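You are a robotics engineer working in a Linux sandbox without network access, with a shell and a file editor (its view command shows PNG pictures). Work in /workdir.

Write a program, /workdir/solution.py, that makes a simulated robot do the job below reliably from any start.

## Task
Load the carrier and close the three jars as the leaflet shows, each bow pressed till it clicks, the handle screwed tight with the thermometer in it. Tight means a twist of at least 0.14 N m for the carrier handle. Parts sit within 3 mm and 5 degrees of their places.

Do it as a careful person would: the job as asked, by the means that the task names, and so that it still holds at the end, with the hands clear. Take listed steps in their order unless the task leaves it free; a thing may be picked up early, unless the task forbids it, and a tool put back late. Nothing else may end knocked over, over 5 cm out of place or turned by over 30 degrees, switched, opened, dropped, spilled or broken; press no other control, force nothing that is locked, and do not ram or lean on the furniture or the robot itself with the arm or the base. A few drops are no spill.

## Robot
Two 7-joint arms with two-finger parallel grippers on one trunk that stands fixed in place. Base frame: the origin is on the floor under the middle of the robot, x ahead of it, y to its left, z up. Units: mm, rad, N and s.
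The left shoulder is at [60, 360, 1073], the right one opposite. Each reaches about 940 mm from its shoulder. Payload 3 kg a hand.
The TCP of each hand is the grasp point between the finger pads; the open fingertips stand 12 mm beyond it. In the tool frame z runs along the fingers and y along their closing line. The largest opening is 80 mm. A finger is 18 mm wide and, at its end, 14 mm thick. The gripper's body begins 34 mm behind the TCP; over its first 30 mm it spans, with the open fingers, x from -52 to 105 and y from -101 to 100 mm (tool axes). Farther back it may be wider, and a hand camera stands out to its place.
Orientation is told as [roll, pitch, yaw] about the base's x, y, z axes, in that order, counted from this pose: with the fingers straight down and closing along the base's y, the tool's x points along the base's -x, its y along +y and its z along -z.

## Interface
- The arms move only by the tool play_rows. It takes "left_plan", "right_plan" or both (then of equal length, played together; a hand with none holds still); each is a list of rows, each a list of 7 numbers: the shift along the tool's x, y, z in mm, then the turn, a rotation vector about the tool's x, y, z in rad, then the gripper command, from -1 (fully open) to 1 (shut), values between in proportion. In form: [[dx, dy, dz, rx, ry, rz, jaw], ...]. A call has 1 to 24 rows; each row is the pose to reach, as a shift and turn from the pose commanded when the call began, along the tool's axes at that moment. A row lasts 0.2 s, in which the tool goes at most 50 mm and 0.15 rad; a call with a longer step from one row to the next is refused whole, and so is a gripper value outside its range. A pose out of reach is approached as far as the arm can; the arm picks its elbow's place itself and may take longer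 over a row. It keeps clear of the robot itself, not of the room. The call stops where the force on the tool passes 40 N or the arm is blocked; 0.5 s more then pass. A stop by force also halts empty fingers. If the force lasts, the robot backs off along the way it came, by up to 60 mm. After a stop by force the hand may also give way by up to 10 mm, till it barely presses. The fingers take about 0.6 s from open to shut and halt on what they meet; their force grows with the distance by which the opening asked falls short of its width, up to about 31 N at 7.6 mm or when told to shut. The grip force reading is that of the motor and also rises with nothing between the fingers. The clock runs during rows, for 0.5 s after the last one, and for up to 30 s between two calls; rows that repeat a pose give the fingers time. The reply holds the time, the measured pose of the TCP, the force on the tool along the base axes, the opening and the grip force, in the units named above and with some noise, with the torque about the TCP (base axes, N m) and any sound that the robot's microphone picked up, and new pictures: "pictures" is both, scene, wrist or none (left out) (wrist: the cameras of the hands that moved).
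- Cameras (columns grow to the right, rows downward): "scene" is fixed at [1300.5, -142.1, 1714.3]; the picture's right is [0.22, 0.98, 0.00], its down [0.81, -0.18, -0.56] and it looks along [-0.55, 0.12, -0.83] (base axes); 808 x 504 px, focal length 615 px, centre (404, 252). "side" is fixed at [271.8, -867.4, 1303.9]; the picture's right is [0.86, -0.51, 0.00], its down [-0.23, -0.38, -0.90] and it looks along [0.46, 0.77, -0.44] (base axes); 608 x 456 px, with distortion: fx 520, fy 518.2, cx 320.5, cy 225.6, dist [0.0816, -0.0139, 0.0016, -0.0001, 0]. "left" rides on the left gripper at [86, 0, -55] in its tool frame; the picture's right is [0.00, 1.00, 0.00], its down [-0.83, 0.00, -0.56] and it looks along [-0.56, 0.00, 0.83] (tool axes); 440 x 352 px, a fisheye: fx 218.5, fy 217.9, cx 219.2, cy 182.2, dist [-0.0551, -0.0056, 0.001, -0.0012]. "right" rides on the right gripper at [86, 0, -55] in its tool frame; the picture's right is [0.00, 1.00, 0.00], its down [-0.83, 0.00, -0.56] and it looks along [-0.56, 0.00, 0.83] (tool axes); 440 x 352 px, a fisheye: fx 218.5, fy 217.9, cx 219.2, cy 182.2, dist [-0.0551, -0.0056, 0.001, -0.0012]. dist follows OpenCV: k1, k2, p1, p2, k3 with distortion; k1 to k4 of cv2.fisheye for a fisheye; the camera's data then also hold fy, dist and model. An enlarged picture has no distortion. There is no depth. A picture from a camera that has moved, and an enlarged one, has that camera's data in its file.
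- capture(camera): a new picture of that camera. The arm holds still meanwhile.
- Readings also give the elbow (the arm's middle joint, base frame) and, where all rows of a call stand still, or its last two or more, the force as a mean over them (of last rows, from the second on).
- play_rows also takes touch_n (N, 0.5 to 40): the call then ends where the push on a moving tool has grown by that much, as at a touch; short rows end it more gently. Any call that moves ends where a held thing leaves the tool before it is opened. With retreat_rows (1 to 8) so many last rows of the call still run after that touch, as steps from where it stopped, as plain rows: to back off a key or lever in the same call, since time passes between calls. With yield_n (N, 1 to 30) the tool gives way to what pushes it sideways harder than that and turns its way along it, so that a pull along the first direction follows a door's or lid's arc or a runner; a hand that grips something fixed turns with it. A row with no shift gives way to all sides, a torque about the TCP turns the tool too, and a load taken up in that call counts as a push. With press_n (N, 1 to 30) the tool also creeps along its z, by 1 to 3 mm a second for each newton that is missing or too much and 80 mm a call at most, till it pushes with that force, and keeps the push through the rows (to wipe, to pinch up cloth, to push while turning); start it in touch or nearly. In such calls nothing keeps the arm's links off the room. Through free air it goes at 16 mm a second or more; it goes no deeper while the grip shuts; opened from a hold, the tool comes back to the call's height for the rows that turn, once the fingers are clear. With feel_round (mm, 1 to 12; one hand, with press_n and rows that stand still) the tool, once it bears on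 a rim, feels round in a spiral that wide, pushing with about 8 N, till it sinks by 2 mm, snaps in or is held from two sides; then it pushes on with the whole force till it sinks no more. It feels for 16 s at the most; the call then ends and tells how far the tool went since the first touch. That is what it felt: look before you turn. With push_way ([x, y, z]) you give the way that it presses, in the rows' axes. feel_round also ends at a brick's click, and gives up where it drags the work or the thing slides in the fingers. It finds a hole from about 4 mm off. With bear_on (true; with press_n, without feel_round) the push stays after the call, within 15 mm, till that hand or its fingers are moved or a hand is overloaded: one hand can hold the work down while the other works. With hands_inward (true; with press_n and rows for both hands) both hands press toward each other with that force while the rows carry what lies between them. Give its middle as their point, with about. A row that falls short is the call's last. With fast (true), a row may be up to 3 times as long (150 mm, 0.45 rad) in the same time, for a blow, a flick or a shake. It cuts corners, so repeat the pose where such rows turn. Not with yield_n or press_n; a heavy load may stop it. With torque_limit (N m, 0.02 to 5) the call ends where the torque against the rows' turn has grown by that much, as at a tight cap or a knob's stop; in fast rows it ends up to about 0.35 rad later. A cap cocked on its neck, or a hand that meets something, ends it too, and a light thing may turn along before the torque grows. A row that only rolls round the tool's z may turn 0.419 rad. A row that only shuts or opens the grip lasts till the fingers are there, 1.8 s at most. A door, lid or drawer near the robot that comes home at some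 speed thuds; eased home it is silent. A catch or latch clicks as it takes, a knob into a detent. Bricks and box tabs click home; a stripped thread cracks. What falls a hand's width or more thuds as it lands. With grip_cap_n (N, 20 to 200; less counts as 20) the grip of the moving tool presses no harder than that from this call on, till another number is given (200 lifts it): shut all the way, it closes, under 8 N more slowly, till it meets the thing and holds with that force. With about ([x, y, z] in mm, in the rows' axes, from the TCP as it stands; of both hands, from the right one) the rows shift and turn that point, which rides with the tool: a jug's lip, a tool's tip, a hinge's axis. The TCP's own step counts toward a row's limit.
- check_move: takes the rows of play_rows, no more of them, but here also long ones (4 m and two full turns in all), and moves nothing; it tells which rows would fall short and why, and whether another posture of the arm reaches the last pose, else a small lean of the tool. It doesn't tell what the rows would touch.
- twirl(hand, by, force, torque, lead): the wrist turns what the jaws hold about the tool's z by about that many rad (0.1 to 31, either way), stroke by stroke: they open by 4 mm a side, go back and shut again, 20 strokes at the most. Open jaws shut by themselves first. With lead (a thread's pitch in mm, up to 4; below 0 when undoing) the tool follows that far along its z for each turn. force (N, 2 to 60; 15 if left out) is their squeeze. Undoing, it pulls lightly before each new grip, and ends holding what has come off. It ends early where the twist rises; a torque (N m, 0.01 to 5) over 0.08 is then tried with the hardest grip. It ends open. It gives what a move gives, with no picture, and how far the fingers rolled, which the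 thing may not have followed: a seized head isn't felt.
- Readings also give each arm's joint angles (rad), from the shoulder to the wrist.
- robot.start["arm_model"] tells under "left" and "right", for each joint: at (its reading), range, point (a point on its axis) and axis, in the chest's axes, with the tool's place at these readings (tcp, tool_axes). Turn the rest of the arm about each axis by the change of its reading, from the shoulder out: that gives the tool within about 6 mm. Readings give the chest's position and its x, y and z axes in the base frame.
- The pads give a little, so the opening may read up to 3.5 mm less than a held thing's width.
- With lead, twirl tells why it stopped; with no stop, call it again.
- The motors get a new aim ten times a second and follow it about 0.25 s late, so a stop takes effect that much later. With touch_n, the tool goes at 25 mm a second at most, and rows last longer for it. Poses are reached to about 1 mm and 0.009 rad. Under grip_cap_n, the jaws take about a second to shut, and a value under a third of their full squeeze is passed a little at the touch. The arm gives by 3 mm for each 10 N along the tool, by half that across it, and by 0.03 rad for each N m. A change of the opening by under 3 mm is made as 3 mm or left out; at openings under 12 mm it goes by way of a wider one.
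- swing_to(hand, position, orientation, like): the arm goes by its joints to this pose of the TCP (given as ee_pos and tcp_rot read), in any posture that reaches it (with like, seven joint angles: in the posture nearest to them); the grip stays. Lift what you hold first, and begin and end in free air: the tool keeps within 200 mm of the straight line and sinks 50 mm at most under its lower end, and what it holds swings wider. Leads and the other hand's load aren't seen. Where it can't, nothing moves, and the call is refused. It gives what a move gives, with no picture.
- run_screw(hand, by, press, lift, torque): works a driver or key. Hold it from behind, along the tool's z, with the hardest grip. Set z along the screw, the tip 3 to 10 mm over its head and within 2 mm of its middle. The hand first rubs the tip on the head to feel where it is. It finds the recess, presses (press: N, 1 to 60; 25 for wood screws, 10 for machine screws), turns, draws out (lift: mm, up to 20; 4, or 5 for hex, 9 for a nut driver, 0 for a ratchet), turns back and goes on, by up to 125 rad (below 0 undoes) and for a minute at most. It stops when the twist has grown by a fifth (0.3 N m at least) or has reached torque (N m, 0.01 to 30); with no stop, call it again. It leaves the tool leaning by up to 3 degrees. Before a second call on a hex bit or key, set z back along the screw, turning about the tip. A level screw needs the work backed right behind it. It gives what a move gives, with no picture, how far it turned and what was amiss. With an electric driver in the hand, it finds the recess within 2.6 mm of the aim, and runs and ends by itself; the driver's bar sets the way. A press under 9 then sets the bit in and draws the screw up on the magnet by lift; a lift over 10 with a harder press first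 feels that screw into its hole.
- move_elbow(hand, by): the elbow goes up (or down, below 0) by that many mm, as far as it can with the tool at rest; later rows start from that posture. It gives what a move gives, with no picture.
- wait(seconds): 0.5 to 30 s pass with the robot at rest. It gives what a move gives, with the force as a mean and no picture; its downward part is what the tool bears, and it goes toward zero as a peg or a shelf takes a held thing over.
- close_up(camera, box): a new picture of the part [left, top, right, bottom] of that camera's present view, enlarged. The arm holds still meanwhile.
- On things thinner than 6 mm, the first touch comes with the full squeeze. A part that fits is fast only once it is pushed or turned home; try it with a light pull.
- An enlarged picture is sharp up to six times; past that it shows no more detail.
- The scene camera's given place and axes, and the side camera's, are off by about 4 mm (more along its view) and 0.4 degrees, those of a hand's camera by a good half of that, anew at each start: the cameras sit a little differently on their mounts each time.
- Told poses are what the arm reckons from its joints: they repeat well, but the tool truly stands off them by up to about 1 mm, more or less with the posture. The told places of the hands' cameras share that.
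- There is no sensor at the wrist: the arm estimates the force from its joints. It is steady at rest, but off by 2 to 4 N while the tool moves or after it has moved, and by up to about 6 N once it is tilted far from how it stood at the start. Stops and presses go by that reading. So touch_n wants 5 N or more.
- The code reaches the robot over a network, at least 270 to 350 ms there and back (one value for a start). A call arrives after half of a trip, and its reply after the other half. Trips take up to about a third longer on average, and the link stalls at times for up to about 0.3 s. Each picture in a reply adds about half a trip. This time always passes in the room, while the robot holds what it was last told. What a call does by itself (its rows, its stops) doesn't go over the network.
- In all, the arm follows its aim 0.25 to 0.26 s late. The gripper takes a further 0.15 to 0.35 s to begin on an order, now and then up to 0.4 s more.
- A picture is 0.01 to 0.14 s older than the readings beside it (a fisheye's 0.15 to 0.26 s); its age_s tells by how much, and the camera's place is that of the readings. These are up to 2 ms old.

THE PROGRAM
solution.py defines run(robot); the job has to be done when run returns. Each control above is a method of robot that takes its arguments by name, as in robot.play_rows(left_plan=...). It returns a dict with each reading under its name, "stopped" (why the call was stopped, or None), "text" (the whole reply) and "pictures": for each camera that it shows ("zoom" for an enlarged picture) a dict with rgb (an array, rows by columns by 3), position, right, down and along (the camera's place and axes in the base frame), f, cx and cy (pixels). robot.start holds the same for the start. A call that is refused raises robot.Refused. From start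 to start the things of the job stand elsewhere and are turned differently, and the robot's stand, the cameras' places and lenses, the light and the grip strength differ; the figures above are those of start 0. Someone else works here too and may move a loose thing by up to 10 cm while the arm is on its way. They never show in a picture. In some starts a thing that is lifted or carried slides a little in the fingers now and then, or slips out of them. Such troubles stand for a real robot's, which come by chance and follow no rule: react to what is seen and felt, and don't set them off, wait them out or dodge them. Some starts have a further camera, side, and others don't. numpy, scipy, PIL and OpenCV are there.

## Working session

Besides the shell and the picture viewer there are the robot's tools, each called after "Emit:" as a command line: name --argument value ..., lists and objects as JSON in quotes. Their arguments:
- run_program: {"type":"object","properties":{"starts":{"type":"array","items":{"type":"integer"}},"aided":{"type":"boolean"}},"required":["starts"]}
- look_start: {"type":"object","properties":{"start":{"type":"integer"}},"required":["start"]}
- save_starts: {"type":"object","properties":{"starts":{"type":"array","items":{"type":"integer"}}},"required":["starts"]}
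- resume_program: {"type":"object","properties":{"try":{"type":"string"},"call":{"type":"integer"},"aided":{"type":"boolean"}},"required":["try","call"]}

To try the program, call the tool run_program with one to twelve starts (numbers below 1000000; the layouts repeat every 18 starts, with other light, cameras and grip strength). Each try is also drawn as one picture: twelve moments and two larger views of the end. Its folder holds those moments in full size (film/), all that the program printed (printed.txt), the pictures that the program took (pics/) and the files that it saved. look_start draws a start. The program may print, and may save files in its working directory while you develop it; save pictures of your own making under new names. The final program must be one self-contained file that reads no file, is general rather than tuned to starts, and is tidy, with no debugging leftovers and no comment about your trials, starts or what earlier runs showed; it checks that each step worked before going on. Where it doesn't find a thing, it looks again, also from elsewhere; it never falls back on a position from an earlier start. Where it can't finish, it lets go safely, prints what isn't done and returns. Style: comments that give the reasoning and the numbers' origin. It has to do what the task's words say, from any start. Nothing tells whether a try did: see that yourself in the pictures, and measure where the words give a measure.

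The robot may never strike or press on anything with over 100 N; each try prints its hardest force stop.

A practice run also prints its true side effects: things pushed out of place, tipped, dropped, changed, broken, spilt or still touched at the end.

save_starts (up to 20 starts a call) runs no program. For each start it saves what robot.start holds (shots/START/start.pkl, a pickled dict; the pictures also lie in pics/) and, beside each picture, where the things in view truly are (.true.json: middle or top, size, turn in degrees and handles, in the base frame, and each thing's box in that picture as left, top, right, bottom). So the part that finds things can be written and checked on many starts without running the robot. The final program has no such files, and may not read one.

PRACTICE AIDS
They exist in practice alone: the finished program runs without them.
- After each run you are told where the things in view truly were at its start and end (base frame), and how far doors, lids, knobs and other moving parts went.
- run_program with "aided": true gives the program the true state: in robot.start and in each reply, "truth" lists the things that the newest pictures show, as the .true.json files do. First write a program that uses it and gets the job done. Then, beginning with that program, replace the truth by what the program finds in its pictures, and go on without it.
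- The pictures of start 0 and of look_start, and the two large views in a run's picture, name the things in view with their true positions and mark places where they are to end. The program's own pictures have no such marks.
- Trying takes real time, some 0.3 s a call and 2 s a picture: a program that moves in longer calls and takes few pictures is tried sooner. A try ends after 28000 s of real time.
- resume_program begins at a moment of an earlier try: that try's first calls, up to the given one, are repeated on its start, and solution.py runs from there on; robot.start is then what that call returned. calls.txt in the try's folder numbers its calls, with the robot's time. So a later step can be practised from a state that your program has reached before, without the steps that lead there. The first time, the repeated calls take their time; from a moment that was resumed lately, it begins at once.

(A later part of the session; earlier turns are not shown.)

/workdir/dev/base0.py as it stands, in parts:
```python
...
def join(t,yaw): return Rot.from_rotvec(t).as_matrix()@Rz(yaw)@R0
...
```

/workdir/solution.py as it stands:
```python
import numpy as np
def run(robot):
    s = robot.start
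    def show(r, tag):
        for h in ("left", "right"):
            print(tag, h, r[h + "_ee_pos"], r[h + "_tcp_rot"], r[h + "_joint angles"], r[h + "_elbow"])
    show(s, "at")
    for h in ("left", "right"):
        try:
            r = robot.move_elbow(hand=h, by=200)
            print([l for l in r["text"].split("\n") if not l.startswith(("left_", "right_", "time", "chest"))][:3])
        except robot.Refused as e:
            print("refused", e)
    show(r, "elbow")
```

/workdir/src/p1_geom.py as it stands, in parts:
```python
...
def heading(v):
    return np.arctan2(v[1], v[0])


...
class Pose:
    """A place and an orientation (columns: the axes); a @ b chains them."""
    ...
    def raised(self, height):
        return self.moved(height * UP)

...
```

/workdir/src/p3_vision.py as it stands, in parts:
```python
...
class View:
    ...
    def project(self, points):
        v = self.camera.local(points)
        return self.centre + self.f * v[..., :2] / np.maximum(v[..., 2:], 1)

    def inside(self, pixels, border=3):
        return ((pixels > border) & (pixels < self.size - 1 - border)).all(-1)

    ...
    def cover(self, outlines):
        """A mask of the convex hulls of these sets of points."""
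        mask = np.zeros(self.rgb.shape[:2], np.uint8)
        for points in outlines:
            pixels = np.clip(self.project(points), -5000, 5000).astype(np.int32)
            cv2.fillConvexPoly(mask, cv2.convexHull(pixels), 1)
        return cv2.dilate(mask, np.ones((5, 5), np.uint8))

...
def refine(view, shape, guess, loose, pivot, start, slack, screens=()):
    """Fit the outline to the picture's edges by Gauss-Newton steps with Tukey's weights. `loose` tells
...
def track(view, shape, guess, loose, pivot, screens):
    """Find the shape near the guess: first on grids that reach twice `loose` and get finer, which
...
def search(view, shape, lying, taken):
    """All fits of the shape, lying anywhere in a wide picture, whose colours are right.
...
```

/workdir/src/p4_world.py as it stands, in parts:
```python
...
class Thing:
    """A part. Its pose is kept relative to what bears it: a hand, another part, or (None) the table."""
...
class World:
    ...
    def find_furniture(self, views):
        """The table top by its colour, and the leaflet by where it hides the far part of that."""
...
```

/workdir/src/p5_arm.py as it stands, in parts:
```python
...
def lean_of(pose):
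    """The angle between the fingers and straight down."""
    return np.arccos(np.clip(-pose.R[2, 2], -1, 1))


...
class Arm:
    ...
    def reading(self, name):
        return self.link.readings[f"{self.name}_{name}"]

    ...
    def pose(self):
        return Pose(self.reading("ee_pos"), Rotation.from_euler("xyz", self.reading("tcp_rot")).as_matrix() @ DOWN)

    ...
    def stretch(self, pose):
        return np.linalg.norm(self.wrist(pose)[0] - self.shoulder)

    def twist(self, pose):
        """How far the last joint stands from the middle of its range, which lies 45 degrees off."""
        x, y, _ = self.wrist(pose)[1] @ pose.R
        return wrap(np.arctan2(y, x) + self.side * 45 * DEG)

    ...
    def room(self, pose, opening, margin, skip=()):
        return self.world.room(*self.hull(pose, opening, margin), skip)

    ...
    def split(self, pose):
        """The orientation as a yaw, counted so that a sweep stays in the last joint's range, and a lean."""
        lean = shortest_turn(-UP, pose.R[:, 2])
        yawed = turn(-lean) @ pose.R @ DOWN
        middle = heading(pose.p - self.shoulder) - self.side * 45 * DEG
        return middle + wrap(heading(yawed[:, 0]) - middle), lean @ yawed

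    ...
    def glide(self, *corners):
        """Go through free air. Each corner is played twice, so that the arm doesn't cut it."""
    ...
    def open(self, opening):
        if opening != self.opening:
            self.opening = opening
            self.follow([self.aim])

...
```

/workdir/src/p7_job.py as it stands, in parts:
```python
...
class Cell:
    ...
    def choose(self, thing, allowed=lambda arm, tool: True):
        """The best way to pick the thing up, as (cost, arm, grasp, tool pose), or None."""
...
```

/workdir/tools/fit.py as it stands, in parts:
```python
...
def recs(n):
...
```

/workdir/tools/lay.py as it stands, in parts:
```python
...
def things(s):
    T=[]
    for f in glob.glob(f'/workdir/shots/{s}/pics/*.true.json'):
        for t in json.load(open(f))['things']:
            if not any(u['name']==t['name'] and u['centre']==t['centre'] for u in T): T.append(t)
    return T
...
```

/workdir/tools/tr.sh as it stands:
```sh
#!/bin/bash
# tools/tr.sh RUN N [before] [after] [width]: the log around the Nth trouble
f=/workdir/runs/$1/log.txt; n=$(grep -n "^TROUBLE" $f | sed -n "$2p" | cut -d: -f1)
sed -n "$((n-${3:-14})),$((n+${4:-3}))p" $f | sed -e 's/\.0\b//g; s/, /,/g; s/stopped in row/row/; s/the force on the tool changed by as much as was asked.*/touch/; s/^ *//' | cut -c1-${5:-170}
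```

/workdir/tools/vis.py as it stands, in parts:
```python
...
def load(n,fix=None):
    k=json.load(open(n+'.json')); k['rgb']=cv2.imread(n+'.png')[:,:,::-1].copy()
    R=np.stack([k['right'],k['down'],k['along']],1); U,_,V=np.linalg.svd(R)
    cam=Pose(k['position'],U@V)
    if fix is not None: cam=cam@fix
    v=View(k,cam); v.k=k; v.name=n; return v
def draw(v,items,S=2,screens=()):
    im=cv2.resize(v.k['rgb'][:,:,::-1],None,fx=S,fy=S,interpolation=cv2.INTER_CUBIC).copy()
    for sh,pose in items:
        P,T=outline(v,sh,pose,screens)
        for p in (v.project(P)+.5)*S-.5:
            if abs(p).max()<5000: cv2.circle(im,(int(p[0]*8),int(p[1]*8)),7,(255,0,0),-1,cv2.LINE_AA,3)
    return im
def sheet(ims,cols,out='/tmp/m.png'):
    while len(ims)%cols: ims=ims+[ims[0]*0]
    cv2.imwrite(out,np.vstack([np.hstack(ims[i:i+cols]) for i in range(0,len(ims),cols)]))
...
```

View /tmp/m.png

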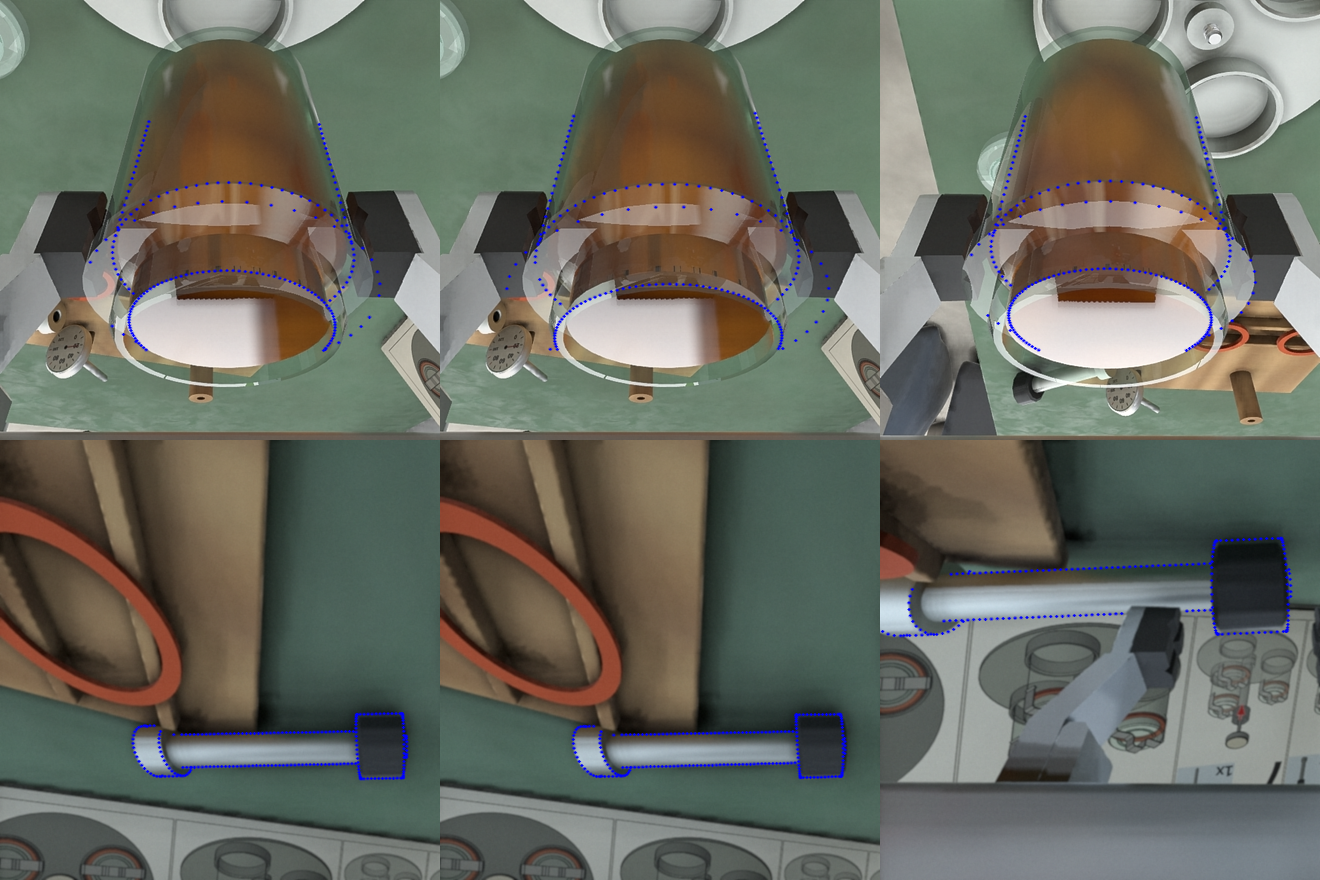

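```bash
cd /workdir && F() { sed -e 's/\.0\b//g; s/, /,/g; s/^ *//; s/loose=[^]]*\] //; s/ [0-9.]*s$//' | cut -c1-${1:-130}; }; grep -v "^    c" runs/019_start10/log.txt | sed -n 4,13p | F; for s in 10 1 4 7 9 12; do echo "== $s"; grep -v "^    c" runs/019_start$s/log.txt | grep -B2 -A3 "between the fingers\|met something" | grep -v "^recover\|^--\|^fetch" | F 110; done
```

```text
calibrate right
v009 carrier m=0.94/493 at=[773.8,41.5,754.3] d=[1.2,4.7,-5.5] rot=[0.1,-0.1,0]
v010 carrier m=0.83/486 at=[772.5,42,754.1] d=[-0,5.3,-5.7] rot=[0,-0,-0]
v011 carrier m=0.93/494 at=[771.8,41.1,753.4] d=[-0.8,4.3,-6.4] rot=[-0,-0,-0]
lens [0.4,-1.5,1.2] [0.05,-0.02,0.01]
calibrate left
v012 carrier m=0.93/485 at=[772,40.7,758.7] d=[-1,-0.7,6.7] rot=[0,-0.3,0.2]
v013 carrier m=0.94/491 at=[775.1,38.8,757.8] d=[2.1,-2.6,5.7] rot=[-0.4,-0.2,0.2]
v014 carrier m=0.89/494 at=[773,36.6,758.2] d=[-0,-4.8,6.1] rot=[-0.2,0.1,0.1]
lens [-1,-1.3,5.8] [0.14,-0.18,-0.09]
== 10
v025 jar m=0.74/267 at=[672.8,200.9,778.9] d=[-0.7,1.4,-3.7] rot=[3.7,-0.7,0]
v026 jar m=0.44/223 at=[672.6,199.3,778.4] d=[-0.2,-1.7,-0.5] rot=[0,0,0]
TROUBLE in pick after c90: the jar isn't between the fingers
pick jar@[798,215,781],jar@[673,201,779]
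v027 jar m=0.57/267 at=[672.6,201.2,779.9] d=[-0.2,0.3,-0.4] rot=[-0,0,0]
v027 jar m=0.75/268 at=[671.6,199.9,778.6] d=[-1.1,-1,-1.7] rot=[-1.2,3.2,0.2]
v028 jar m=0.40/218 at=[672,199.3,778.5] d=[0.4,-0.6,-0.1] rot=[-0,0,0]
TROUBLE in pick after c97: the jar isn't between the fingers
pick jar@[798,215,781],jar@[672,200,779]
v029 jar m=0.59/268 at=[671.3,200.6,779.6] d=[-0.3,0.7,-0.6] rot=[0,0,-0]
== 1
v030 jar m=0.84/262 at=[918.5,380.7,778.7] d=[0.3,-0.5,0.2] rot=[0,-0,-0]
v031 jar m=0.47/180 at=[919,380.9,778.6] d=[0.5,0.2,-0] rot=[0,-0,0]
TROUBLE in pick after c108: the jar isn't between the fingers
pick jar@[918,381,779]
v032 jar m=0.87/262 at=[918.5,381.6,778.7] d=[-0,0.8,0.2] rot=[0,-0,0]
== 4
v096 thermometer m=0.71/161 at=[761.1,-288.4,764.3] d=[-1,-5.1,1.8] rot=[0,0.1,-1]
v097 thermometer m=0.28/75 at=[764,-286.1,765.9] d=[2.9,2.3,1.6] rot=[0.2,-0.5,0.7]
TROUBLE in pick after c457: the thermometer isn't between the fingers
pick thermometer@[761,-288,764]
v098 thermometer m=0.42/165 at=[753.5,-290.3,763.8] d=[-7.6,-1.9,-0.5] rot=[1.3,-3.4,-4.2]
== 7
v017 carrier m=0.92/445 at=[782,25.1,752.2] d=[-0.1,1.2,0.2] rot=[0,0,-0.1]
v018 carrier m=0.26/210 at=[783.7,23.3,752.1] d=[1.7,-1.8,-0.1] rot=[0,-0,0.4]
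TROUBLE in pick after c56: the carrier isn't between the fingers
pick carrier@[782,25,752] 
pick bow@[786,199,746]
v021 bow m=0.92/289 at=[785.5,195.7,746.1] d=[-1,-2.8,-0.4] rot=[0,-0,0.5]
TROUBLE in pick after c70: the left hand met something over the bow
pick bow@[786,196,746]
== 9
v029 jar m=0.83/266 at=[784,19.3,778.5] d=[1.5,1.1,-0] rot=[-0,-0,-0]
v030 jar m=0.06/197 at=[784.9,19.5,778.5] d=[0.9,0.2,0] rot=[-0,0,-0]
TROUBLE in pick after c120: the jar isn't between the fingers
pick jar@[784,19,778],jar@[900,161,780]
v031 jar m=0.08/260 at=[791.7,8.3,778.6] d=[7.7,-11,0.1] rot=[0,0,0]
== 12
v020 jar m=0.86/270 at=[780.6,321.9,778.6] d=[-0.1,2.6,-0] rot=[0,-0,0]
v021 jar m=0.04/204 at=[780.3,322.6,778.5] d=[-0.4,0.7,-0.1] rot=[-0,0,0]
TROUBLE in pick after c67: the jar isn't between the fingers
pick jar@[752,149,777],jar@[913,197,779],jar@[781,322,779]
v022 jar m=0.06/271 at=[780.9,331.7,778.5] d=[0.3,9.8,-0.1] rot=[-0,0,0]
```

```bash
cd /workdir && cat > /tmp/t30.py <<'EOF'
exec(open('/workdir/tools/fit.py').read().split("if __name__")[0])
import re
for d in sorted(glob.glob('/workdir/runs/019_start*')):
    log=open(d+'/log.txt').read().split('\n'); side={}; last='r'
    for l in log:
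        m=re.match(r'\s+c\d+ t=\d+ ([lr]) ',l)
        if m: last=m.group(1)
        m=re.match(r'\s+(v\d+) ',l)
        if m: side[m.group(1)]=last
    lens=re.findall(r'lens \[([^]]*)\]','\n'.join(log))
    res={}
    for f in sorted(glob.glob(d+'/v*.pkl')):
        n=f[:-4]; r=recs(n)[0]; sh=r['shape']
        if r['stage'][-1]=='sight_held' or 'calibrate' in r['stage'] or r['match']<0.4: continue
        if sh not in (CARRIER,JAR,LID,BOW): continue
        if r['stage'][-1]=='check': continue
        v=load(n); g=r['fit']; loose=[4,4,4,0,0,0]
        F=track(v,sh,g,np.array([2,2,2,0,0,0]),sh.middle,r['screens'])
        F=refine(v,sh,F.pose,np.array([20,20,20,0,0,0]),sh.middle,F.pose,.5,r['screens'])
        if F.match<0.6: continue
        z=F.pose(sh.skin)[:,2].min()-TABLE
        dist=np.linalg.norm(F.pose(sh.middle)-v.camera.p)
        res.setdefault(side[n[-4:]],{}).setdefault((sh.name,'far' if dist>150 else 'near'),[]).append(z)
    for s in 'rl':
        print(d[-7:],s,lens[s=='l'].split(',')[-1],' '.join(f"{k[0][:3]}.{k[1][0]}={np.median(v):.1f}" for k,v in sorted(res.get(s,{}).items())))
EOF
time python3 /tmp/t30.py
```

```text
_start0 r  -2.8 car.f=0.3
_start0 l  0.1 bow.f=-2.0 bow.n=-1.3 car.f=0.1 jar.f=-0.0 jar.n=-0.1 lid.f=0.3 lid.n=0.6
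_start1 r  -5.1 car.f=-0.0
_start1 l  2.2 bow.f=-1.7 bow.n=-1.0 car.f=0.2 car.n=0.3 jar.f=0.2 jar.n=-0.1 lid.f=0.6 lid.n=0.7
start10 r  1.2 car.f=0.2 jar.f=0.0 jar.n=0.0
start10 l  5.8 bow.f=-2.0 bow.n=-1.0 car.f=0.2 jar.f=-0.4 jar.n=-0.2 lid.f=0.4 lid.n=0.8
start11 r  -1.5 car.f=-0.0 jar.f=-0.1 jar.n=-0.2
start11 l  1.5 car.f=-0.2 jar.f=0.1 jar.n=0.0 lid.f=0.4 lid.n=0.6
start12 r  2.6 car.f=0.2 car.n=0.1 lid.f=0.3 lid.n=0.7
start12 l  -2.4 car.f=0.0 jar.f=-0.3 jar.n=-0.1
_start2 r  1.5 bow.f=-1.2 bow.n=-0.5 car.f=0.5 car.n=0.5 jar.f=0.3 jar.n=0.2
_start2 l  1.5 bow.f=-0.3 bow.n=0.9 car.f=0.2 jar.f=-0.2 jar.n=-0.1 lid.f=0.4 lid.n=0.5
_start3 r  -0.8 
_start3 l  5.5 car.f=0.6 car.n=0.4 jar.f=0.2 jar.n=0.0
_start4 r  1.5 car.f=0.3
_start4 l  0.5 bow.f=-2.1 bow.n=-1.0 car.f=-0.1 jar.f=-0.7 jar.n=-0.3 lid.f=-0.2 lid.n=0.2
_start6 r  -1.2 car.f=-0.2 car.n=-0.0
_start6 l  3.9 bow.f=-0.5 bow.n=0.1 car.f=0.6 jar.f=0.3 jar.n=0.3
_start7 r  5.1 car.f=-0.0
_start7 l  -1.0 bow.f=-1.2 bow.n=-0.2 car.f=0.3 jar.f=0.2 jar.n=0.4
_start8 r  0.8 
_start8 l  4.0 
_start9 r  2.9 bow.f=-1.6 bow.n=-0.6 car.f=0.3 car.n=-0.2 jar.f=0.0 jar.n=0.1 lid.f=0.6 lid.n=0.9
_start9 l  -1.2 bow.f=-1.3 bow.n=-0.3 car.f=0.2 jar.f=-0.1 jar.n=-0.1 lid.f=0.1 lid.n=0.6
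real	1m2.521s
user	0m59.835s
sys	0m1.037s
```

```bash
cd /workdir && F() { sed -e 's/\.0\b//g; s/, /,/g; s/^ *//; s/loose=[^]]*\] //; s/ [0-9.]*s$//' | cut -c1-${1:-130}; }; tools/tr.sh 019_start7 1 5 12 140 | F; echo; tools/tr.sh 019_start7 2 4 12 140 | F; echo;  grep -v "^    c" runs/019_start4/log.txt | grep -A14 "between the fingers" | F 110;  S=0.75 python3 tools/fit.py 4 019_start7/v018 019_start7/v021 019_start4/v096 019_start4/v097 019_start4/v098 019_start1/v031 019_start7/v056:1 019_start12/v043:1; grep -B3 "sit right" runs/019_start12/log.txt | F
```

```text
v017 carrier m=0.92/445 at=[782,25.1,752.2] d=[-0.1,1.2,0.2] rot=[0,0,-0.1]
c53 t=156 r 1  p=[726.5,-26.9,841.1] r=[-0,0,93] F=[2,-0.4,0.8] Tz=-0.04 w=19.7  
c54 t=159 r 7 {'touch_n': 8} p=[725.6,-27.2,777.3] r=[0,0,94] F=[0,0.2,1.1] Tz=0.09 w=19.7  
c55 t=161 r 4 {'touch_n': 8} p=[725.6,-27,764.7] r=[0,0,94] F=[-0.7,-0.9,-0.2] Tz=0.07 w=19.7  
v018 carrier m=0.26/210 at=[783.7,23.3,752.1] d=[1.7,-1.8,-0.1] rot=[0,-0,0.4]
TROUBLE in pick after c56: the carrier isn't between the fingers
recover 
c57 t=163 r 2  p=[726,-26.9,839.3] r=[0,0,93] F=[0.9,-0.4,-1.5] Tz=0.03 w=19.7  
fetch_carrier 
pick carrier@[782,25,752] 
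c58 t=165 r 7  p=[729.6,-11,865.7] r=[0,-0,63] F=[0.5,-0.4,-1.3] Tz=-0.18 w=19.7  
v019 carrier m=0.18/435 at=[783.6,24.9,751.8] d=[1.5,-0.2,-0.2] rot=[0,0,-1]
v019 carrier m=0.15/405 at=[781.8,35,758] d=[-0.2,9.9,6] rot=[5.7,5.8,-11.4]
lose carrier@[782,25,752]
c60 t=176 r 15  p=[399.6,-450,1000.3] r=[-0,-0,90] F=[0.7,-0.7,0.2] Tz=-0.05 w=19.7  
c61 t=180 l 16  p=[726.3,25.1,994.6] r=[-0,24,-180] F=[0,-0.8,0.5] Tz=-0.1 w=75.9  
find_parts  carrier
things leaflet@[1069,5,860] board@[766,-225,765] ring@[681,-162,759] ring@[771,-170,759] ring@[861,-179,760] jar@[821,457,780] jar

c67 t=192 l 1  p=[781.3,197.6,854.1] r=[-0,0,12] F=[1,-0.8,0] Tz=-0.09 w=16.5  
c68 t=194 l 1  p=[773.8,225,840] r=[-0,0,12] F=[0.9,-0.4,-0.1] Tz=-0.16 w=16.5  
c69 t=197 l 8 {'touch_n': 8} p=[773.4,224.6,765.9] r=[-0,0,12] F=[1.5,-1.2,0.7] Tz=-0.09 w=16.5  
c70 t=199 l 4 {'touch_n': 8} p=[773.9,224.5,764.3] r=[-0,0,12] F=[0.8,-1.3,0.6] Tz=0 w=16.5 STOP row 3 (left hand): touch
TROUBLE in pick after c70: the left hand met something over the bow
recover 
c71 t=200 l 2  p=[773.3,224.7,839.5] r=[-0,0,12] F=[0.2,-1.3,-0.4] Tz=-0.03 w=16.5  
fetch_carrier 
pick bow@[786,196,746]
c72 t=204 l 15  p=[786.1,214.9,854.3] r=[0,0,-78] F=[0.3,-1.2,0.3] Tz=0.02 w=16.5  
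v022 bow m=0.92/273 at=[785,195.3,745.9] d=[-0.5,-0.5,-0.6] rot=[0,0,0]
c74 t=206 l 1  p=[786.6,214.9,840.7] r=[0,0,-78] F=[0,-1.3,0.5] Tz=-0.03 w=16.5  
c75 t=210 l 8 {'touch_n': 8} p=[786.3,214.5,765.6] r=[0,0,-78] F=[0.4,-0.2,0.5] Tz=0.08 w=16.5  
c76 t=211 l 4 {'touch_n': 8} p=[786,215.1,753.9] r=[0,0,-78] F=[0.3,-0.6,0.2] Tz=0.08 w=16.5  
v023 bow m=0.93/158 at=[785.2,194.3,746.1] d=[0.2,-1,0.2] rot=[0,0,0]
c78 t=214 l 1  p=[786,215.1,753.8] r=[0,0,-78] F=[0,-0.6,0.3] Tz=0.08 w=1.4  
GOT bow@[785,194,746] left role=2 spot=[19.3,0,0.6] lean=0 w=1.4 in tool [-0.9,0,7.7]

TROUBLE in pick after c457: the thermometer isn't between the fingers
recover 
pick thermometer@[761,-288,764]
v098 thermometer m=0.42/165 at=[753.5,-290.3,763.8] d=[-7.6,-1.9,-0.5] rot=[1.3,-3.4,-4.2]
v098 thermometer m=0.77/169 at=[758,-290.5,761.8] d=[-3.1,-2.2,-2.5] rot=[4.7,-13.2,0.7]
v099 thermometer m=0.66/122 at=[757.3,-291.5,761.9] d=[-0.7,-1,0.1] rot=[-0.2,0.7,-0.3]
GOT thermometer@[758,-291,762] right role=2 spot=[0,13,77] lean=16 w=12.2 in tool [-0.5,0,5.2]
put_aside right
pick thermometer@[721,-500,754]
v100 thermometer m=0.85/151 at=[720.4,-500.3,753.1] d=[-0.1,-0.7,-0.4] rot=[-0,0.1,-0]
v101 thermometer m=0.62/76 at=[720.2,-500.7,753.4] d=[-0.2,-0.4,0.4] rot=[-0.1,0.7,-0.4]
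GOT thermometer@[720,-501,753] right role=1 spot=[0,0,48] lean=15 w=4.3 in tool [0.2,0,4.7]
hand_over right
sight_held left thermometer@[601,178,882]
v102 thermometer m=0.80/129 at=[599.3,177.5,882.4] d=[-2,-0.8,0.2] rot=[0.3,-0.7,0.7]
v050 ring m=0.56/127 at=[714.9,-59.7,814] d=[-0.3,-1.3,-0.1] rot=[0.3,-0.2,-0]
v050 ring m=0.94/177 at=[714.6,-60.1,818.7] d=[-0.6,-1.7,4.7] rot=[9,-5.3,-0]
v051 carrier m=0.94/249 at=[690.2,-7.9,751.9] d=[-0.2,0.3,-0.2] rot=[-0,0,0]
TROUBLE in check after c181: the ring doesn't sit rightTraceback (most recent call last):
  File "/workdir/tools/fit.py", line 27, in <module>
    if __name__=='__main__' and len(sys.argv)>1: show(sys.argv[2:],int(sys.argv[1]),float(os.environ.get('S',1)),bool(os.environ.get('RAW')))
                                                 ~~~~^^^^^^^^^^^^^^^^^^^^^^^^^^^^^^^^^^^^^^^^^^^^^^^^^^^^^^^^^^^^^^^^^^^^^^^^^^^^^^^^^^^^^^^^
  File "/workdir/tools/fit.py", line 23, in show
    if os.path.exists(n+'.pkl'): r=recs(n)[k]; ims.append(draw(v,[(r['shape'],r[key])],S,r['screens']))
                                   ~~~~~~~^^^
IndexError: list index out of range
```

```bash
cd /workdir && S=0.75 python3 tools/fit.py 4 019_start7/v021 019_start4/v096 019_start4/v097 019_start4/v098:1 019_start1/v031 019_start7/v056:1 019_start12/v050:1 019_start7/v055
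```

```text
(no output)
```

View /tmp/m.png

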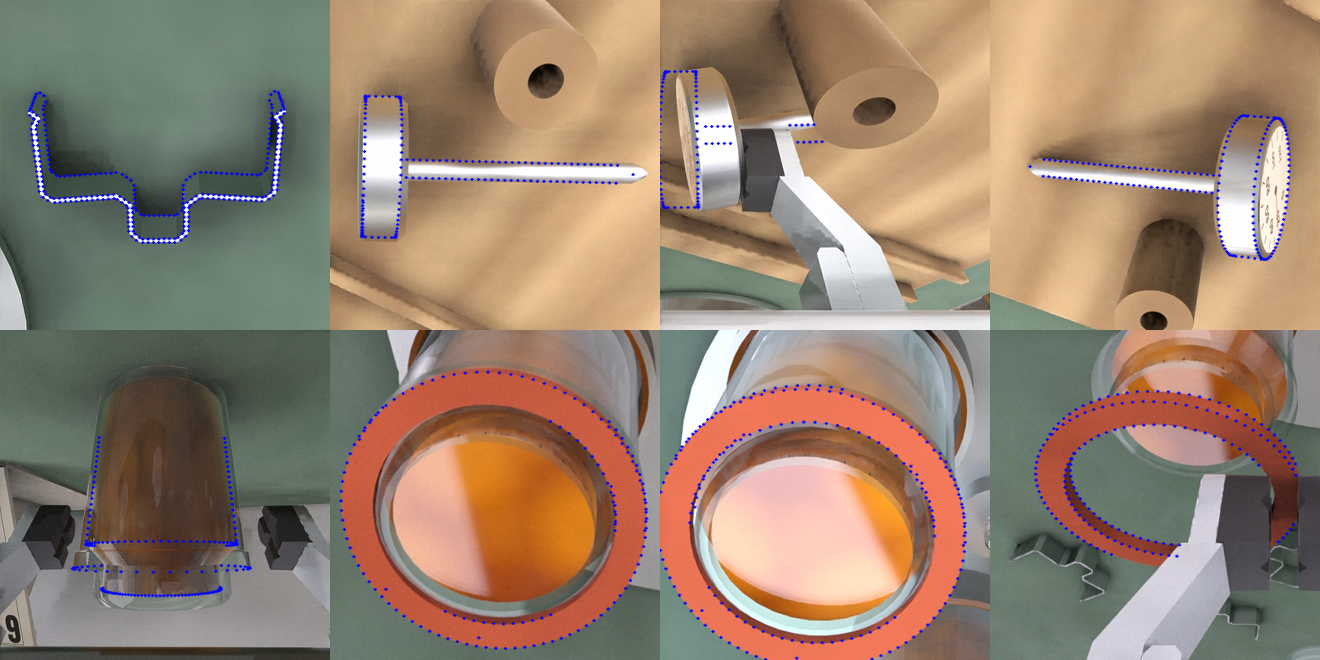

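```bash
cd /workdir && python3 - <<'EOF'
import re
seq=[]
for l in open('runs/019_start1/log.txt'):
    m=re.match(r'\s+c(\d+) t=\d+ ([lr]) (\d+)\s+p=(\[[^]]*\]) r=(\[[^]]*\])',l)
    if m and int(m.group(3))>=7 and int(m.group(1))<425: seq.append((int(m.group(1)),m.group(2),eval(m.group(4)),eval(m.group(5))))
print(len(seq))
open('dev/e14.py','w').write('''
SEQ=%r
def run(robot):
    job=Job(robot); f=open("log.txt","w")
    for n,h,p,r in SEQ:
        arm=job.arms[h=="r"]
        if n>260 and h=="r" and p[1]>50: p=[p[0],p[1]-150,p[2]]
        goal=Pose((p[0],p[1],max(p[2],900)),Rotation.from_euler("xyz",r,degrees=True).as_matrix()@DOWN)
        try: arm.glide(goal); t=""
        except Trouble as e: t=str(e)
        print(n,h,np.rint(goal.p).astype(int).tolist(),[int(a) for a in r],np.round(arm.reading("joint angles"),2).tolist(),np.rint(arm.reading("elbow")).astype(int).tolist(),t,file=f,flush=True)
''' % seq)
EOF
cat src/p*.py dev/e14.py > solution.py
```

```text
61
```

Emit:
run_program --starts '[1]'

```text
start 1: the program ran to its end; ended at 205 s after 61 calls; force stops 0; side effects: none; picture: runs/021_start1/film.png
truly, at the start (base frame, mm): jar carrier middle [777.0, 34.0, 751.0], turned -167.0 degrees; small jar of apricots middle [582.0, 498.0, 778.0], turned 27.0 degrees; rubber ring middle [630.0, -204.0, 758.0], turned -75.0 degrees; glass lid middle [679.0, 335.0, 746.0], turned -172.0 degrees; small jar of apricots middle [833.0, 196.0, 778.0], turned -102.0 degrees; rubber ring middle [717.0, -181.0, 758.0], turned -75.0 degrees; glass lid middle [792.0, 299.0, 746.0], turned 133.0 degrees; small jar of apricots middle [918.0, 380.0, 778.0], turned -106.0 degrees; rubber ring middle [805.0, -159.0, 758.0], turned -75.0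 degrees; glass lid middle [610.0, 44.0, 746.0], turned 13.0 degrees; dial thermometer middle [889.0, -254.0, 769.0], turned -15.0 degrees; spring bow middle [571.0, 308.0, 746.0], turned -100.0 degrees; spring bow middle [697.0, 214.0, 746.0], turned 89.0 degrees; spring bow middle [794.0, 479.0, 746.0], turned -137.0 degrees; carrier handle middle [657.0, -333.0, 762.0], turned -75.0 degrees; draining board middle [731.0, -235.0, 765.0], turned -75.0 degrees
truly, at the end (base frame, mm): jar carrier middle [777.0, 34.0, 751.0], turned -167.0 degrees; small jar of apricots middle [582.0, 498.0, 778.0], turned 27.0 degrees; rubber ring middle [630.0, -204.0, 758.0], turned -75.0 degrees; glass lid middle [679.0, 335.0, 746.0], turned -172.0 degrees; small jar of apricots middle [833.0, 196.0, 778.0], turned -102.0 degrees; rubber ring middle [717.0, -181.0, 758.0], turned -75.0 degrees; glass lid middle [792.0, 299.0, 746.0], turned 133.0 degrees; small jar of apricots middle [918.0, 380.0, 778.0], turned -106.0 degrees; rubber ring middle [805.0, -159.0, 758.0], turned -75.0 degrees; glass lid middle [610.0, 44.0, 746.0], turned 13.0 degrees; dial thermometer middle [889.0, -254.0, 769.0], turned -15.0 degrees; spring bow middle [571.0, 308.0, 746.0], turned -100.0 degrees; spring bow middle [697.0, 214.0, 746.0], turned 89.0 degrees; spring bow middle [794.0, 479.0, 746.0], turned -137.0 degrees; carrier handle middle [657.0, -333.0, 762.0], turned -75.0 degrees; draining board middle [731.0, -235.0, 765.0], turned -75.0 degrees
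```

```bash
cd /workdir && sed 's/, /,/g' runs/021_start1/log.txt | cut -c1-120
```

```text
1 l [400,450,999] [0,0,-90] [0.14,-0.56,-0.42,2.77,-0.27,0.91,-1.62] [-37,408,1381] 
2 r [400,-450,1000] [0,0,90] [0.06,-0.54,-0.34,2.78,-0.21,0.89,-1.67] [-34,-393,1384] 
3 l [595,150,1065] [0,24,-180] [0.6,-0.06,-0.21,2.29,-0.33,0.55,-2.5] [119,340,1393] 
7 l [795,451,1065] [0,24,180] [0.16,0.42,-0.34,1.66,0.3,0.68,-3.46] [263,354,1329] 
11 l [401,450,1000] [0,0,-90] [0.2,-0.57,-0.48,2.77,-0.32,0.91,-1.58] [-40,419,1378] 
12 r [594,-150,1064] [0,24,-180] [0.5,-0.06,-0.1,2.29,-0.32,0.55,-2.5] [119,-338,1393] 
16 r [794,-450,1064] [0,24,180] [0.09,0.42,-0.25,1.67,0.24,0.67,-3.41] [262,-363,1330] 
20 r [721,-60,904] [0,4,54] [0.8,0.84,-0.52,1.33,0.39,1.13,-0.7] [287,-185,1230] 
23 r [764,-9,900] [-15,0,119] [0.66,0.83,-0.26,1.36,0.29,0.71,-1.77] [301,-201,1226] 
25 r [776,34,900] [0,15,-151] [0.49,0.93,0.02,1.15,-0.02,0.79,-3.14] [327,-216,1194] 
27 r [401,-450,1000] [0,0,90] [0.22,-0.57,-0.5,2.76,-0.33,0.92,-1.58] [-37,-422,1378] 
28 l [747,48,900] [0,0,-24] [0.57,0.86,-0.21,1.23,0.18,1.08,-0.08] [315,218,1218] 
30 l [789,64,900] [0,0,-115] [0.34,1.01,0.07,0.93,-0.06,1.2,-1.61] [351,249,1171] 
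32 l [777,34,900] [0,15,156] [0.2,0.84,0.3,1.35,-0.33,0.72,-2.96] [337,278,1224] 
43 l [678,477,900] [0,0,-161] [-0.33,0.45,0.15,1.91,-0.09,0.78,-2.94] [264,417,1321] 
44 l [700,620,900] [0,0,-150] [-0.42,0.62,0.04,1.62,-0.03,0.9,-2.99] [291,460,1281] 
49 l [703,75,900] [0,0,-137] [0.28,0.67,0.17,1.55,-0.13,0.93,-1.9] [306,274,1270] 
59 l [663,7,900] [0,0,-30] [0.66,0.65,-0.15,1.58,0.12,0.92,-0.05] [271,213,1274] 
61 l [583,500,900] [0,0,-30] [0.12,0.25,-0.38,2.25,0.16,0.66,-0.9] [216,372,1360] 
69 l [624,131,900] [0,0,-62] [0.49,0.41,-0.11,1.99,0.06,0.76,-0.74] [241,274,1331] 
70 l [637,9,900] [0,0,-72] [0.6,0.58,-0.06,1.69,0.03,0.87,-0.73] [263,227,1291] 
83 l [830,198,901] [0,0,-75] [0.24,1.0,-0.06,0.94,0.06,1.19,-1.13] [363,291,1173] 
90 l [708,-56,900] [0,0,-72] [0.61,0.92,-0.06,1.11,0.05,1.11,-0.71] [310,192,1200] 
103 l [921,380,900] [-1,-30,-15] [0.03,1.04,-0.11,1.05,0.45,0.59,-0.59] [374,359,1162] 
110 l [920,380,900] [0,-30,15] [0.27,1.08,-0.46,1.09,0.39,0.54,0.13] [372,310,1156] 
118 l [603,480,900] [0,-30,15] [-0.08,0.25,-0.02,2.49,0.54,-0.14,-0.4] [218,375,1359] 
123 l [600,481,900] [0,0,0] [0.22,0.29,-0.44,2.2,0.2,0.69,-0.36] [226,359,1354] 
130 l [702,133,900] [0,0,-57] [0.44,0.6,-0.11,1.67,0.08,0.88,-0.7] [287,265,1288] 
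144 l [398,449,998] [0,0,-90] [0.1,-0.55,-0.37,2.78,-0.25,0.9,-1.64] [-36,399,1383] 
145 r [604,-203,900] [0,0,90] [0.55,0.3,-0.27,2.16,0.13,0.69,-1.38] [217,-290,1351] 
153 r [612,15,900] [0,0,78] [0.78,0.56,-0.21,1.73,0.15,0.86,-0.86] [241,-205,1296] 
171 r [682,-52,900] [0,0,78] [0.66,0.65,-0.24,1.6,0.19,0.92,-1.02] [274,-219,1276] 
193 r [703,44,900] [0,0,78] [0.69,0.87,-0.2,1.2,0.17,1.08,-0.88] [296,-185,1215] 
208 r [400,-452,998] [0,0,90] [0.28,-0.6,-0.56,2.77,-0.38,0.92,-1.53] [-43,-435,1374] 
209 l [679,335,900] [0,0,-90] [0.27,0.44,-0.25,1.95,0.15,0.78,-1.63] [264,324,1325] 
217 l [634,8,900] [0,0,-87] [0.65,0.57,-0.12,1.71,0.09,0.87,-1.03] [257,222,1294] 
230 l [793,300,900] [0,0,-90] [0.21,0.77,-0.18,1.37,0.14,1.01,-1.56] [336,315,1242] 
237 l [709,-56,900] [0,0,-87] [0.65,0.92,-0.13,1.1,0.12,1.13,-1.0] [307,186,1198] 
250 l [700,620,900] [0,0,-90] [-0.14,0.65,-0.3,1.62,0.23,0.92,-2.09] [307,419,1278] 
257 l [718,258,900] [0,0,-79] [0.39,0.56,-0.26,1.74,0.18,0.86,-1.34] [287,290,1297] 
258 l [729,38,900] [0,0,-72] [0.58,0.8,-0.19,1.32,0.15,1.03,-0.88] [305,216,1234] 
271 l [691,217,900] [0,0,-2] [0.68,0.56,-0.5,1.83,0.34,0.84,-0.03] [263,248,1303] 
279 l [620,172,900] [0,-35,-71] [0.09,0.32,0.19,2.2,1.07,0.5,-1.91] [233,328,1348] 
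282 r [600,-57,930] [0,-44,90] [0.9,0.4,-0.55,2.06,1.32,0.93,-2.13] [211,-241,1337] 
292 l [401,451,1000] [0,0,-90] [-0.21,-0.52,-0.05,2.78,-0.03,0.88,-1.81] [-24,346,1388] 
293 r [637,10,900] [0,0,168] [1.08,0.71,-0.61,1.63,0.48,0.96,-2.64] [223,-156,1269] 
312 r [400,-450,1001] [0,0,90] [0.59,-0.76,-0.86,2.74,-0.64,1.05,-1.33] [-52,-511,1340] 
313 l [576,310,900] [0,0,170] [0.11,0.18,-0.01,2.33,0.0,0.64,-3.22] [197,346,1369] 
321 l [593,218,900] [0,-32,-120] [0.09,0.37,0.03,2.03,0.58,1.05,-2.35] [251,340,1337] 
323 r [601,-36,932] [1,-45,89] [2.47,-0.8,-1.98,2.14,0.09,0.38,-1.39] [303,-456,1268] 
331 l [400,450,999] [0,0,-90] [-0.16,-0.52,-0.1,2.78,-0.06,0.88,-1.78] [-26,354,1388] 
332 r [697,-35,900] [0,-4,-1] [2.85,-1.03,-2.07,1.5,-1.01,1.14,0.99] [360,-373,1202] 
354 r [400,-450,1000] [0,0,90] [0.99,-1.28,-1.14,2.68,-1.06,1.49,-0.99] [-37,-646,1197] 
355 l [776,457,900] [0,0,-47] [-0.08,0.73,-0.07,1.44,0.05,0.98,-0.99] [330,388,1255] 
364 l [786,449,900] [0,0,-2] [0.02,0.76,-0.2,1.4,0.16,1.0,-0.24] [337,369,1246] 
369 l [786,473,900] [0,0,-146] [-0.34,0.79,0.26,1.36,-0.22,1.02,-2.59] [331,434,1240] 
398 l [806,462,900] [0,-1,-138] [-0.3,0.86,0.24,1.23,-0.19,1.09,-2.45] [344,427,1219] 
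411 l [613,200,900] [0,-42,-93] [-0.43,0.42,0.58,2.14,0.78,0.76,-2.12] [253,398,1334] 
413 r [602,-38,932] [0,-45,90] [2.27,-1.47,-1.71,2.05,-1.1,0.71,-0.64] [325,-549,1094] 
423 l [400,450,1000] [0,0,-90] [-0.65,-0.55,0.4,2.77,0.27,0.91,-2.04] [-1,273,1382] 
424 r [625,-17,900] [1,-37,105] [2.46,-1.45,-1.73,1.8,-0.95,0.96,-0.96] [356,-495,1099] 
```

```bash
cd /workdir && cat > /tmp/t31.py <<'EOF'
exec(open('/workdir/tools/fit.py').read().split("if __name__")[0])
import re
def world_from(run,k=1):
    l=[l for l in open(f'/workdir/runs/{run}/log.txt') if l.startswith('  things')][k]
    return re.findall(r'(\w+)@\[([^]]*)\]',l)
vs=[load(f'/workdir/runs/019_start9/v{i:03d}') for i in range(1,9)]
ims=[]
for i,v in enumerate(vs):
    fits=search(v,THERMOMETER,LYING[THERMOMETER],v.cover([]))
    print(i+1,[(np.rint(f.pose(THERMOMETER.middle)).astype(int).tolist(),round(f.match,2),f.count) for f in sorted(fits,key=lambda f:-f.match)[:3]])
    if i in(2,6): ims.append(draw(v,[(THERMOMETER,f.pose) for f in sorted(fits,key=lambda f:-f.match)[:1]],1))
for f in sorted(glob.glob('/workdir/runs/019_start3/v*.json')):
    v=load(f[:-5]); p=v.project(np.array([1014,378,769.]))
    if v.inside(p,30) and int(f[-8:-5])>31 and len(ims)<3: ims.append(draw(v,[],1)); print(f)
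sheet(ims,3)
EOF
python3 /tmp/t31.py; cat /tmp/t21.py | head -50
```

```text
1 []
2 [([993, 11, 761], 0.58, 177), ([982, 14, 760], 0.5, 177), ([973, -37, 756], 0.39, 100)]
3 [([956, 671, 758], 0.74, 115), ([932, 670, 760], 0.68, 112), ([985, 670, 759], 0.66, 101)]
4 [([864, 569, 763], 0.47, 92), ([852, 625, 759], 0.42, 107), ([551, 663, 758], 0.37, 150)]
5 [([623, -340, 755], 0.52, 127)]
6 []
7 [([827, -590, 759], 0.58, 147), ([822, -596, 759], 0.5, 152), ([906, -388, 759], 0.43, 148)]
8 [([825, -589, 759], 0.67, 175), ([620, -463, 759], 0.61, 147), ([618, -496, 761], 0.59, 146)]
/workdir/runs/019_start3/v034.json
exec(open('/workdir/tools/vis.py').read())
sys.path.insert(0,'/workdir/tools'); import lay,time
class Fake: pass
def mk(s):
    r=Fake(); r.start=pickle.load(open(f'/workdir/shots/{s}/start.pkl','rb')); J=Job(r)
    for t in lay.things(s):
        sh,g=truth_pose(t)
        if sh in (HANDLE,THERMOMETER):
            z=g.R[:,2]; x=unit(np.cross(UP,z)); g=Pose(g.p,np.column_stack([x,np.cross(z,x),z]))
        if sh: th=Thing(sh,g.raised(.5)); J.world.things.append(th)
    return J
if __name__=='__main__':
  for s in range(18):
    J=mk(s); out=[]; t0=time.time()
    for sh in (CARRIER,JAR,RING,LID,BOW,HANDLE,THERMOMETER):
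        while J.world.all(sh):
            c,th=min([(J.choose(th),th) for th in J.world.all(sh)],key=lambda c:c[0][0] if c[0] else 1e9)
            out.append(th.shape.name[0].upper()+('--' if not c else c[1].name[0]+'pgM'[c[2].role]+('%.0f'%(lean_of(c[3])/DEG) if lean_of(c[3])>.03 else '')))
            if not c:
                A=J.arms[int(th.middle[1]<0)]; o=[(A.stretch(t),A.twist(t)/DEG,A.room(t,g.opening,2,[th]),lean_of(t)/DEG) for sp in sh.spins for g in GRASPS[sh] if lean_of(t:=th.pose@sp@g.pose)<45*DEG]
                o=np.array(o); print('   ',sh.name,th.middle,th.pose.R[:,2],'best stretch',o[o[:,2]>-2.5][:,0].min(initial=9999),'best room',o[(o[:,0]<713)&(abs(o[:,1])<150)][:,2].max(initial=-999))
            if sh is CARRIER: break
            J.world.things.remove(th)
    print(s,*out,'%.1f'%(time.time()-t0))
```

View /tmp/m.png

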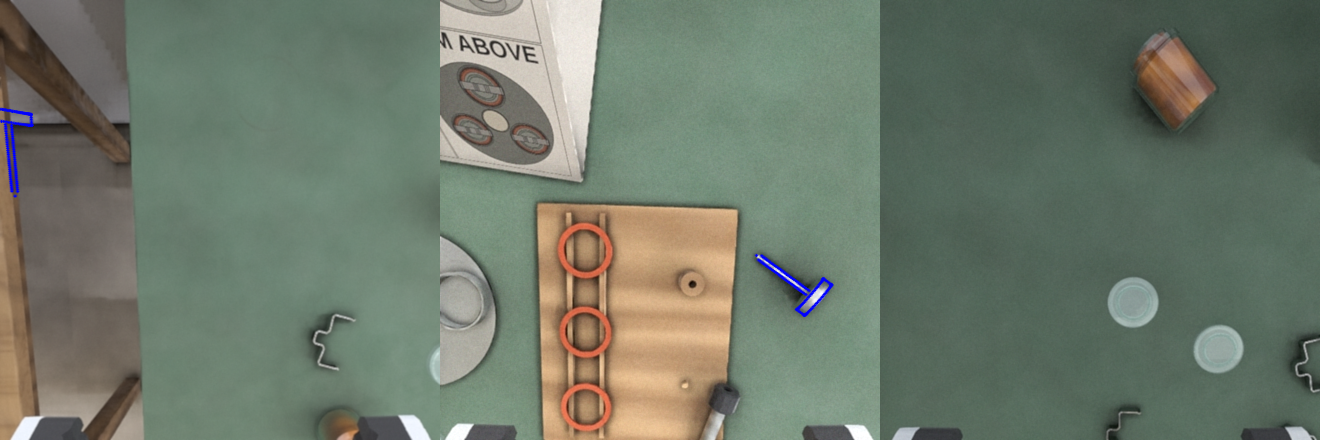

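```bash
cd /workdir && cat > /tmp/t32.py <<'EOF'
exec(open('/workdir/tools/fit.py').read().split("if __name__")[0])
class Fake: pass
r=Fake(); r.start=pickle.load(open('/workdir/shots/11/start.pkl','rb')); J=Job(r)
vs=[load(f'/workdir/runs/019_start11/v{i:03d}') for i in range(1,9)]
J.world.find_furniture(vs); L=J.world.all(LEAFLET)[0]; print(L.pose.p,heading(L.pose.R[:,0])/DEG)
th=Thing(LID,Pose((913,341,741.5))); J.world.things.append(th)
A=J.arms[0]
o=[(A.stretch(t),A.stretch(t.raised(HOVER)),A.twist(t)/DEG,A.room(t,g.opening,2,[th]),lean_of(t)/DEG,heading(t.R[:,2])/DEG) for sp in LID.spins for g in GRASPS[LID] if lean_of(t:=th.pose@sp@g.pose)<45*DEG]
o=np.array(o); print(o[(o[:,1]<716)&(o[:,4]<25)])
print(J.choose(th))
th.put(Pose((910,341,740.5)),None); print(J.choose(th))
EOF
python3 /tmp/t32.py | head -40
```

```text
[935.   55.  740.5] 9.0
[[ 718.14  703.85   46.56  -54.46   20.      0.  ]
 [ 718.14  703.85 -133.44 -132.61   20.      0.  ]
 [ 720.21  706.2    64.82  -78.63   20.     15.  ]
 [ 720.21  706.2  -115.18  -78.63   20.     15.  ]
 [ 725.83  712.52   82.41 -105.03   20.     30.  ]
 [ 725.83  712.52  -97.59 -105.03   20.     30.  ]
 [ 724.62  711.17 -169.48 -119.13   20.    -30.  ]
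 [ 724.62  711.17   10.52  -11.72   20.    -30.  ]
 [ 719.61  705.52 -151.74 -117.42   20.    -15.  ]
 [ 719.61  705.52   28.26  -35.39   20.    -15.  ]
 [ 718.14  703.85 -133.44 -132.61   20.     -0.  ]
 [ 718.14  703.85   46.56  -54.46   20.     -0.  ]
 [ 720.21  706.2  -115.18  -78.63   20.     15.  ]
 [ 720.21  706.2    64.82  -78.63   20.     15.  ]
 [ 725.83  712.52  -97.59 -105.03   20.     30.  ]
 [ 725.83  712.52   82.41 -105.03   20.     30.  ]
 [ 724.62  711.17   10.52  -11.72   20.    -30.  ]
 [ 724.62  711.17 -169.48 -119.13   20.    -30.  ]
 [ 719.61  705.52   28.26  -35.39   20.    -15.  ]
 [ 719.61  705.52 -151.74 -117.42   20.    -15.  ]]
None
None
```

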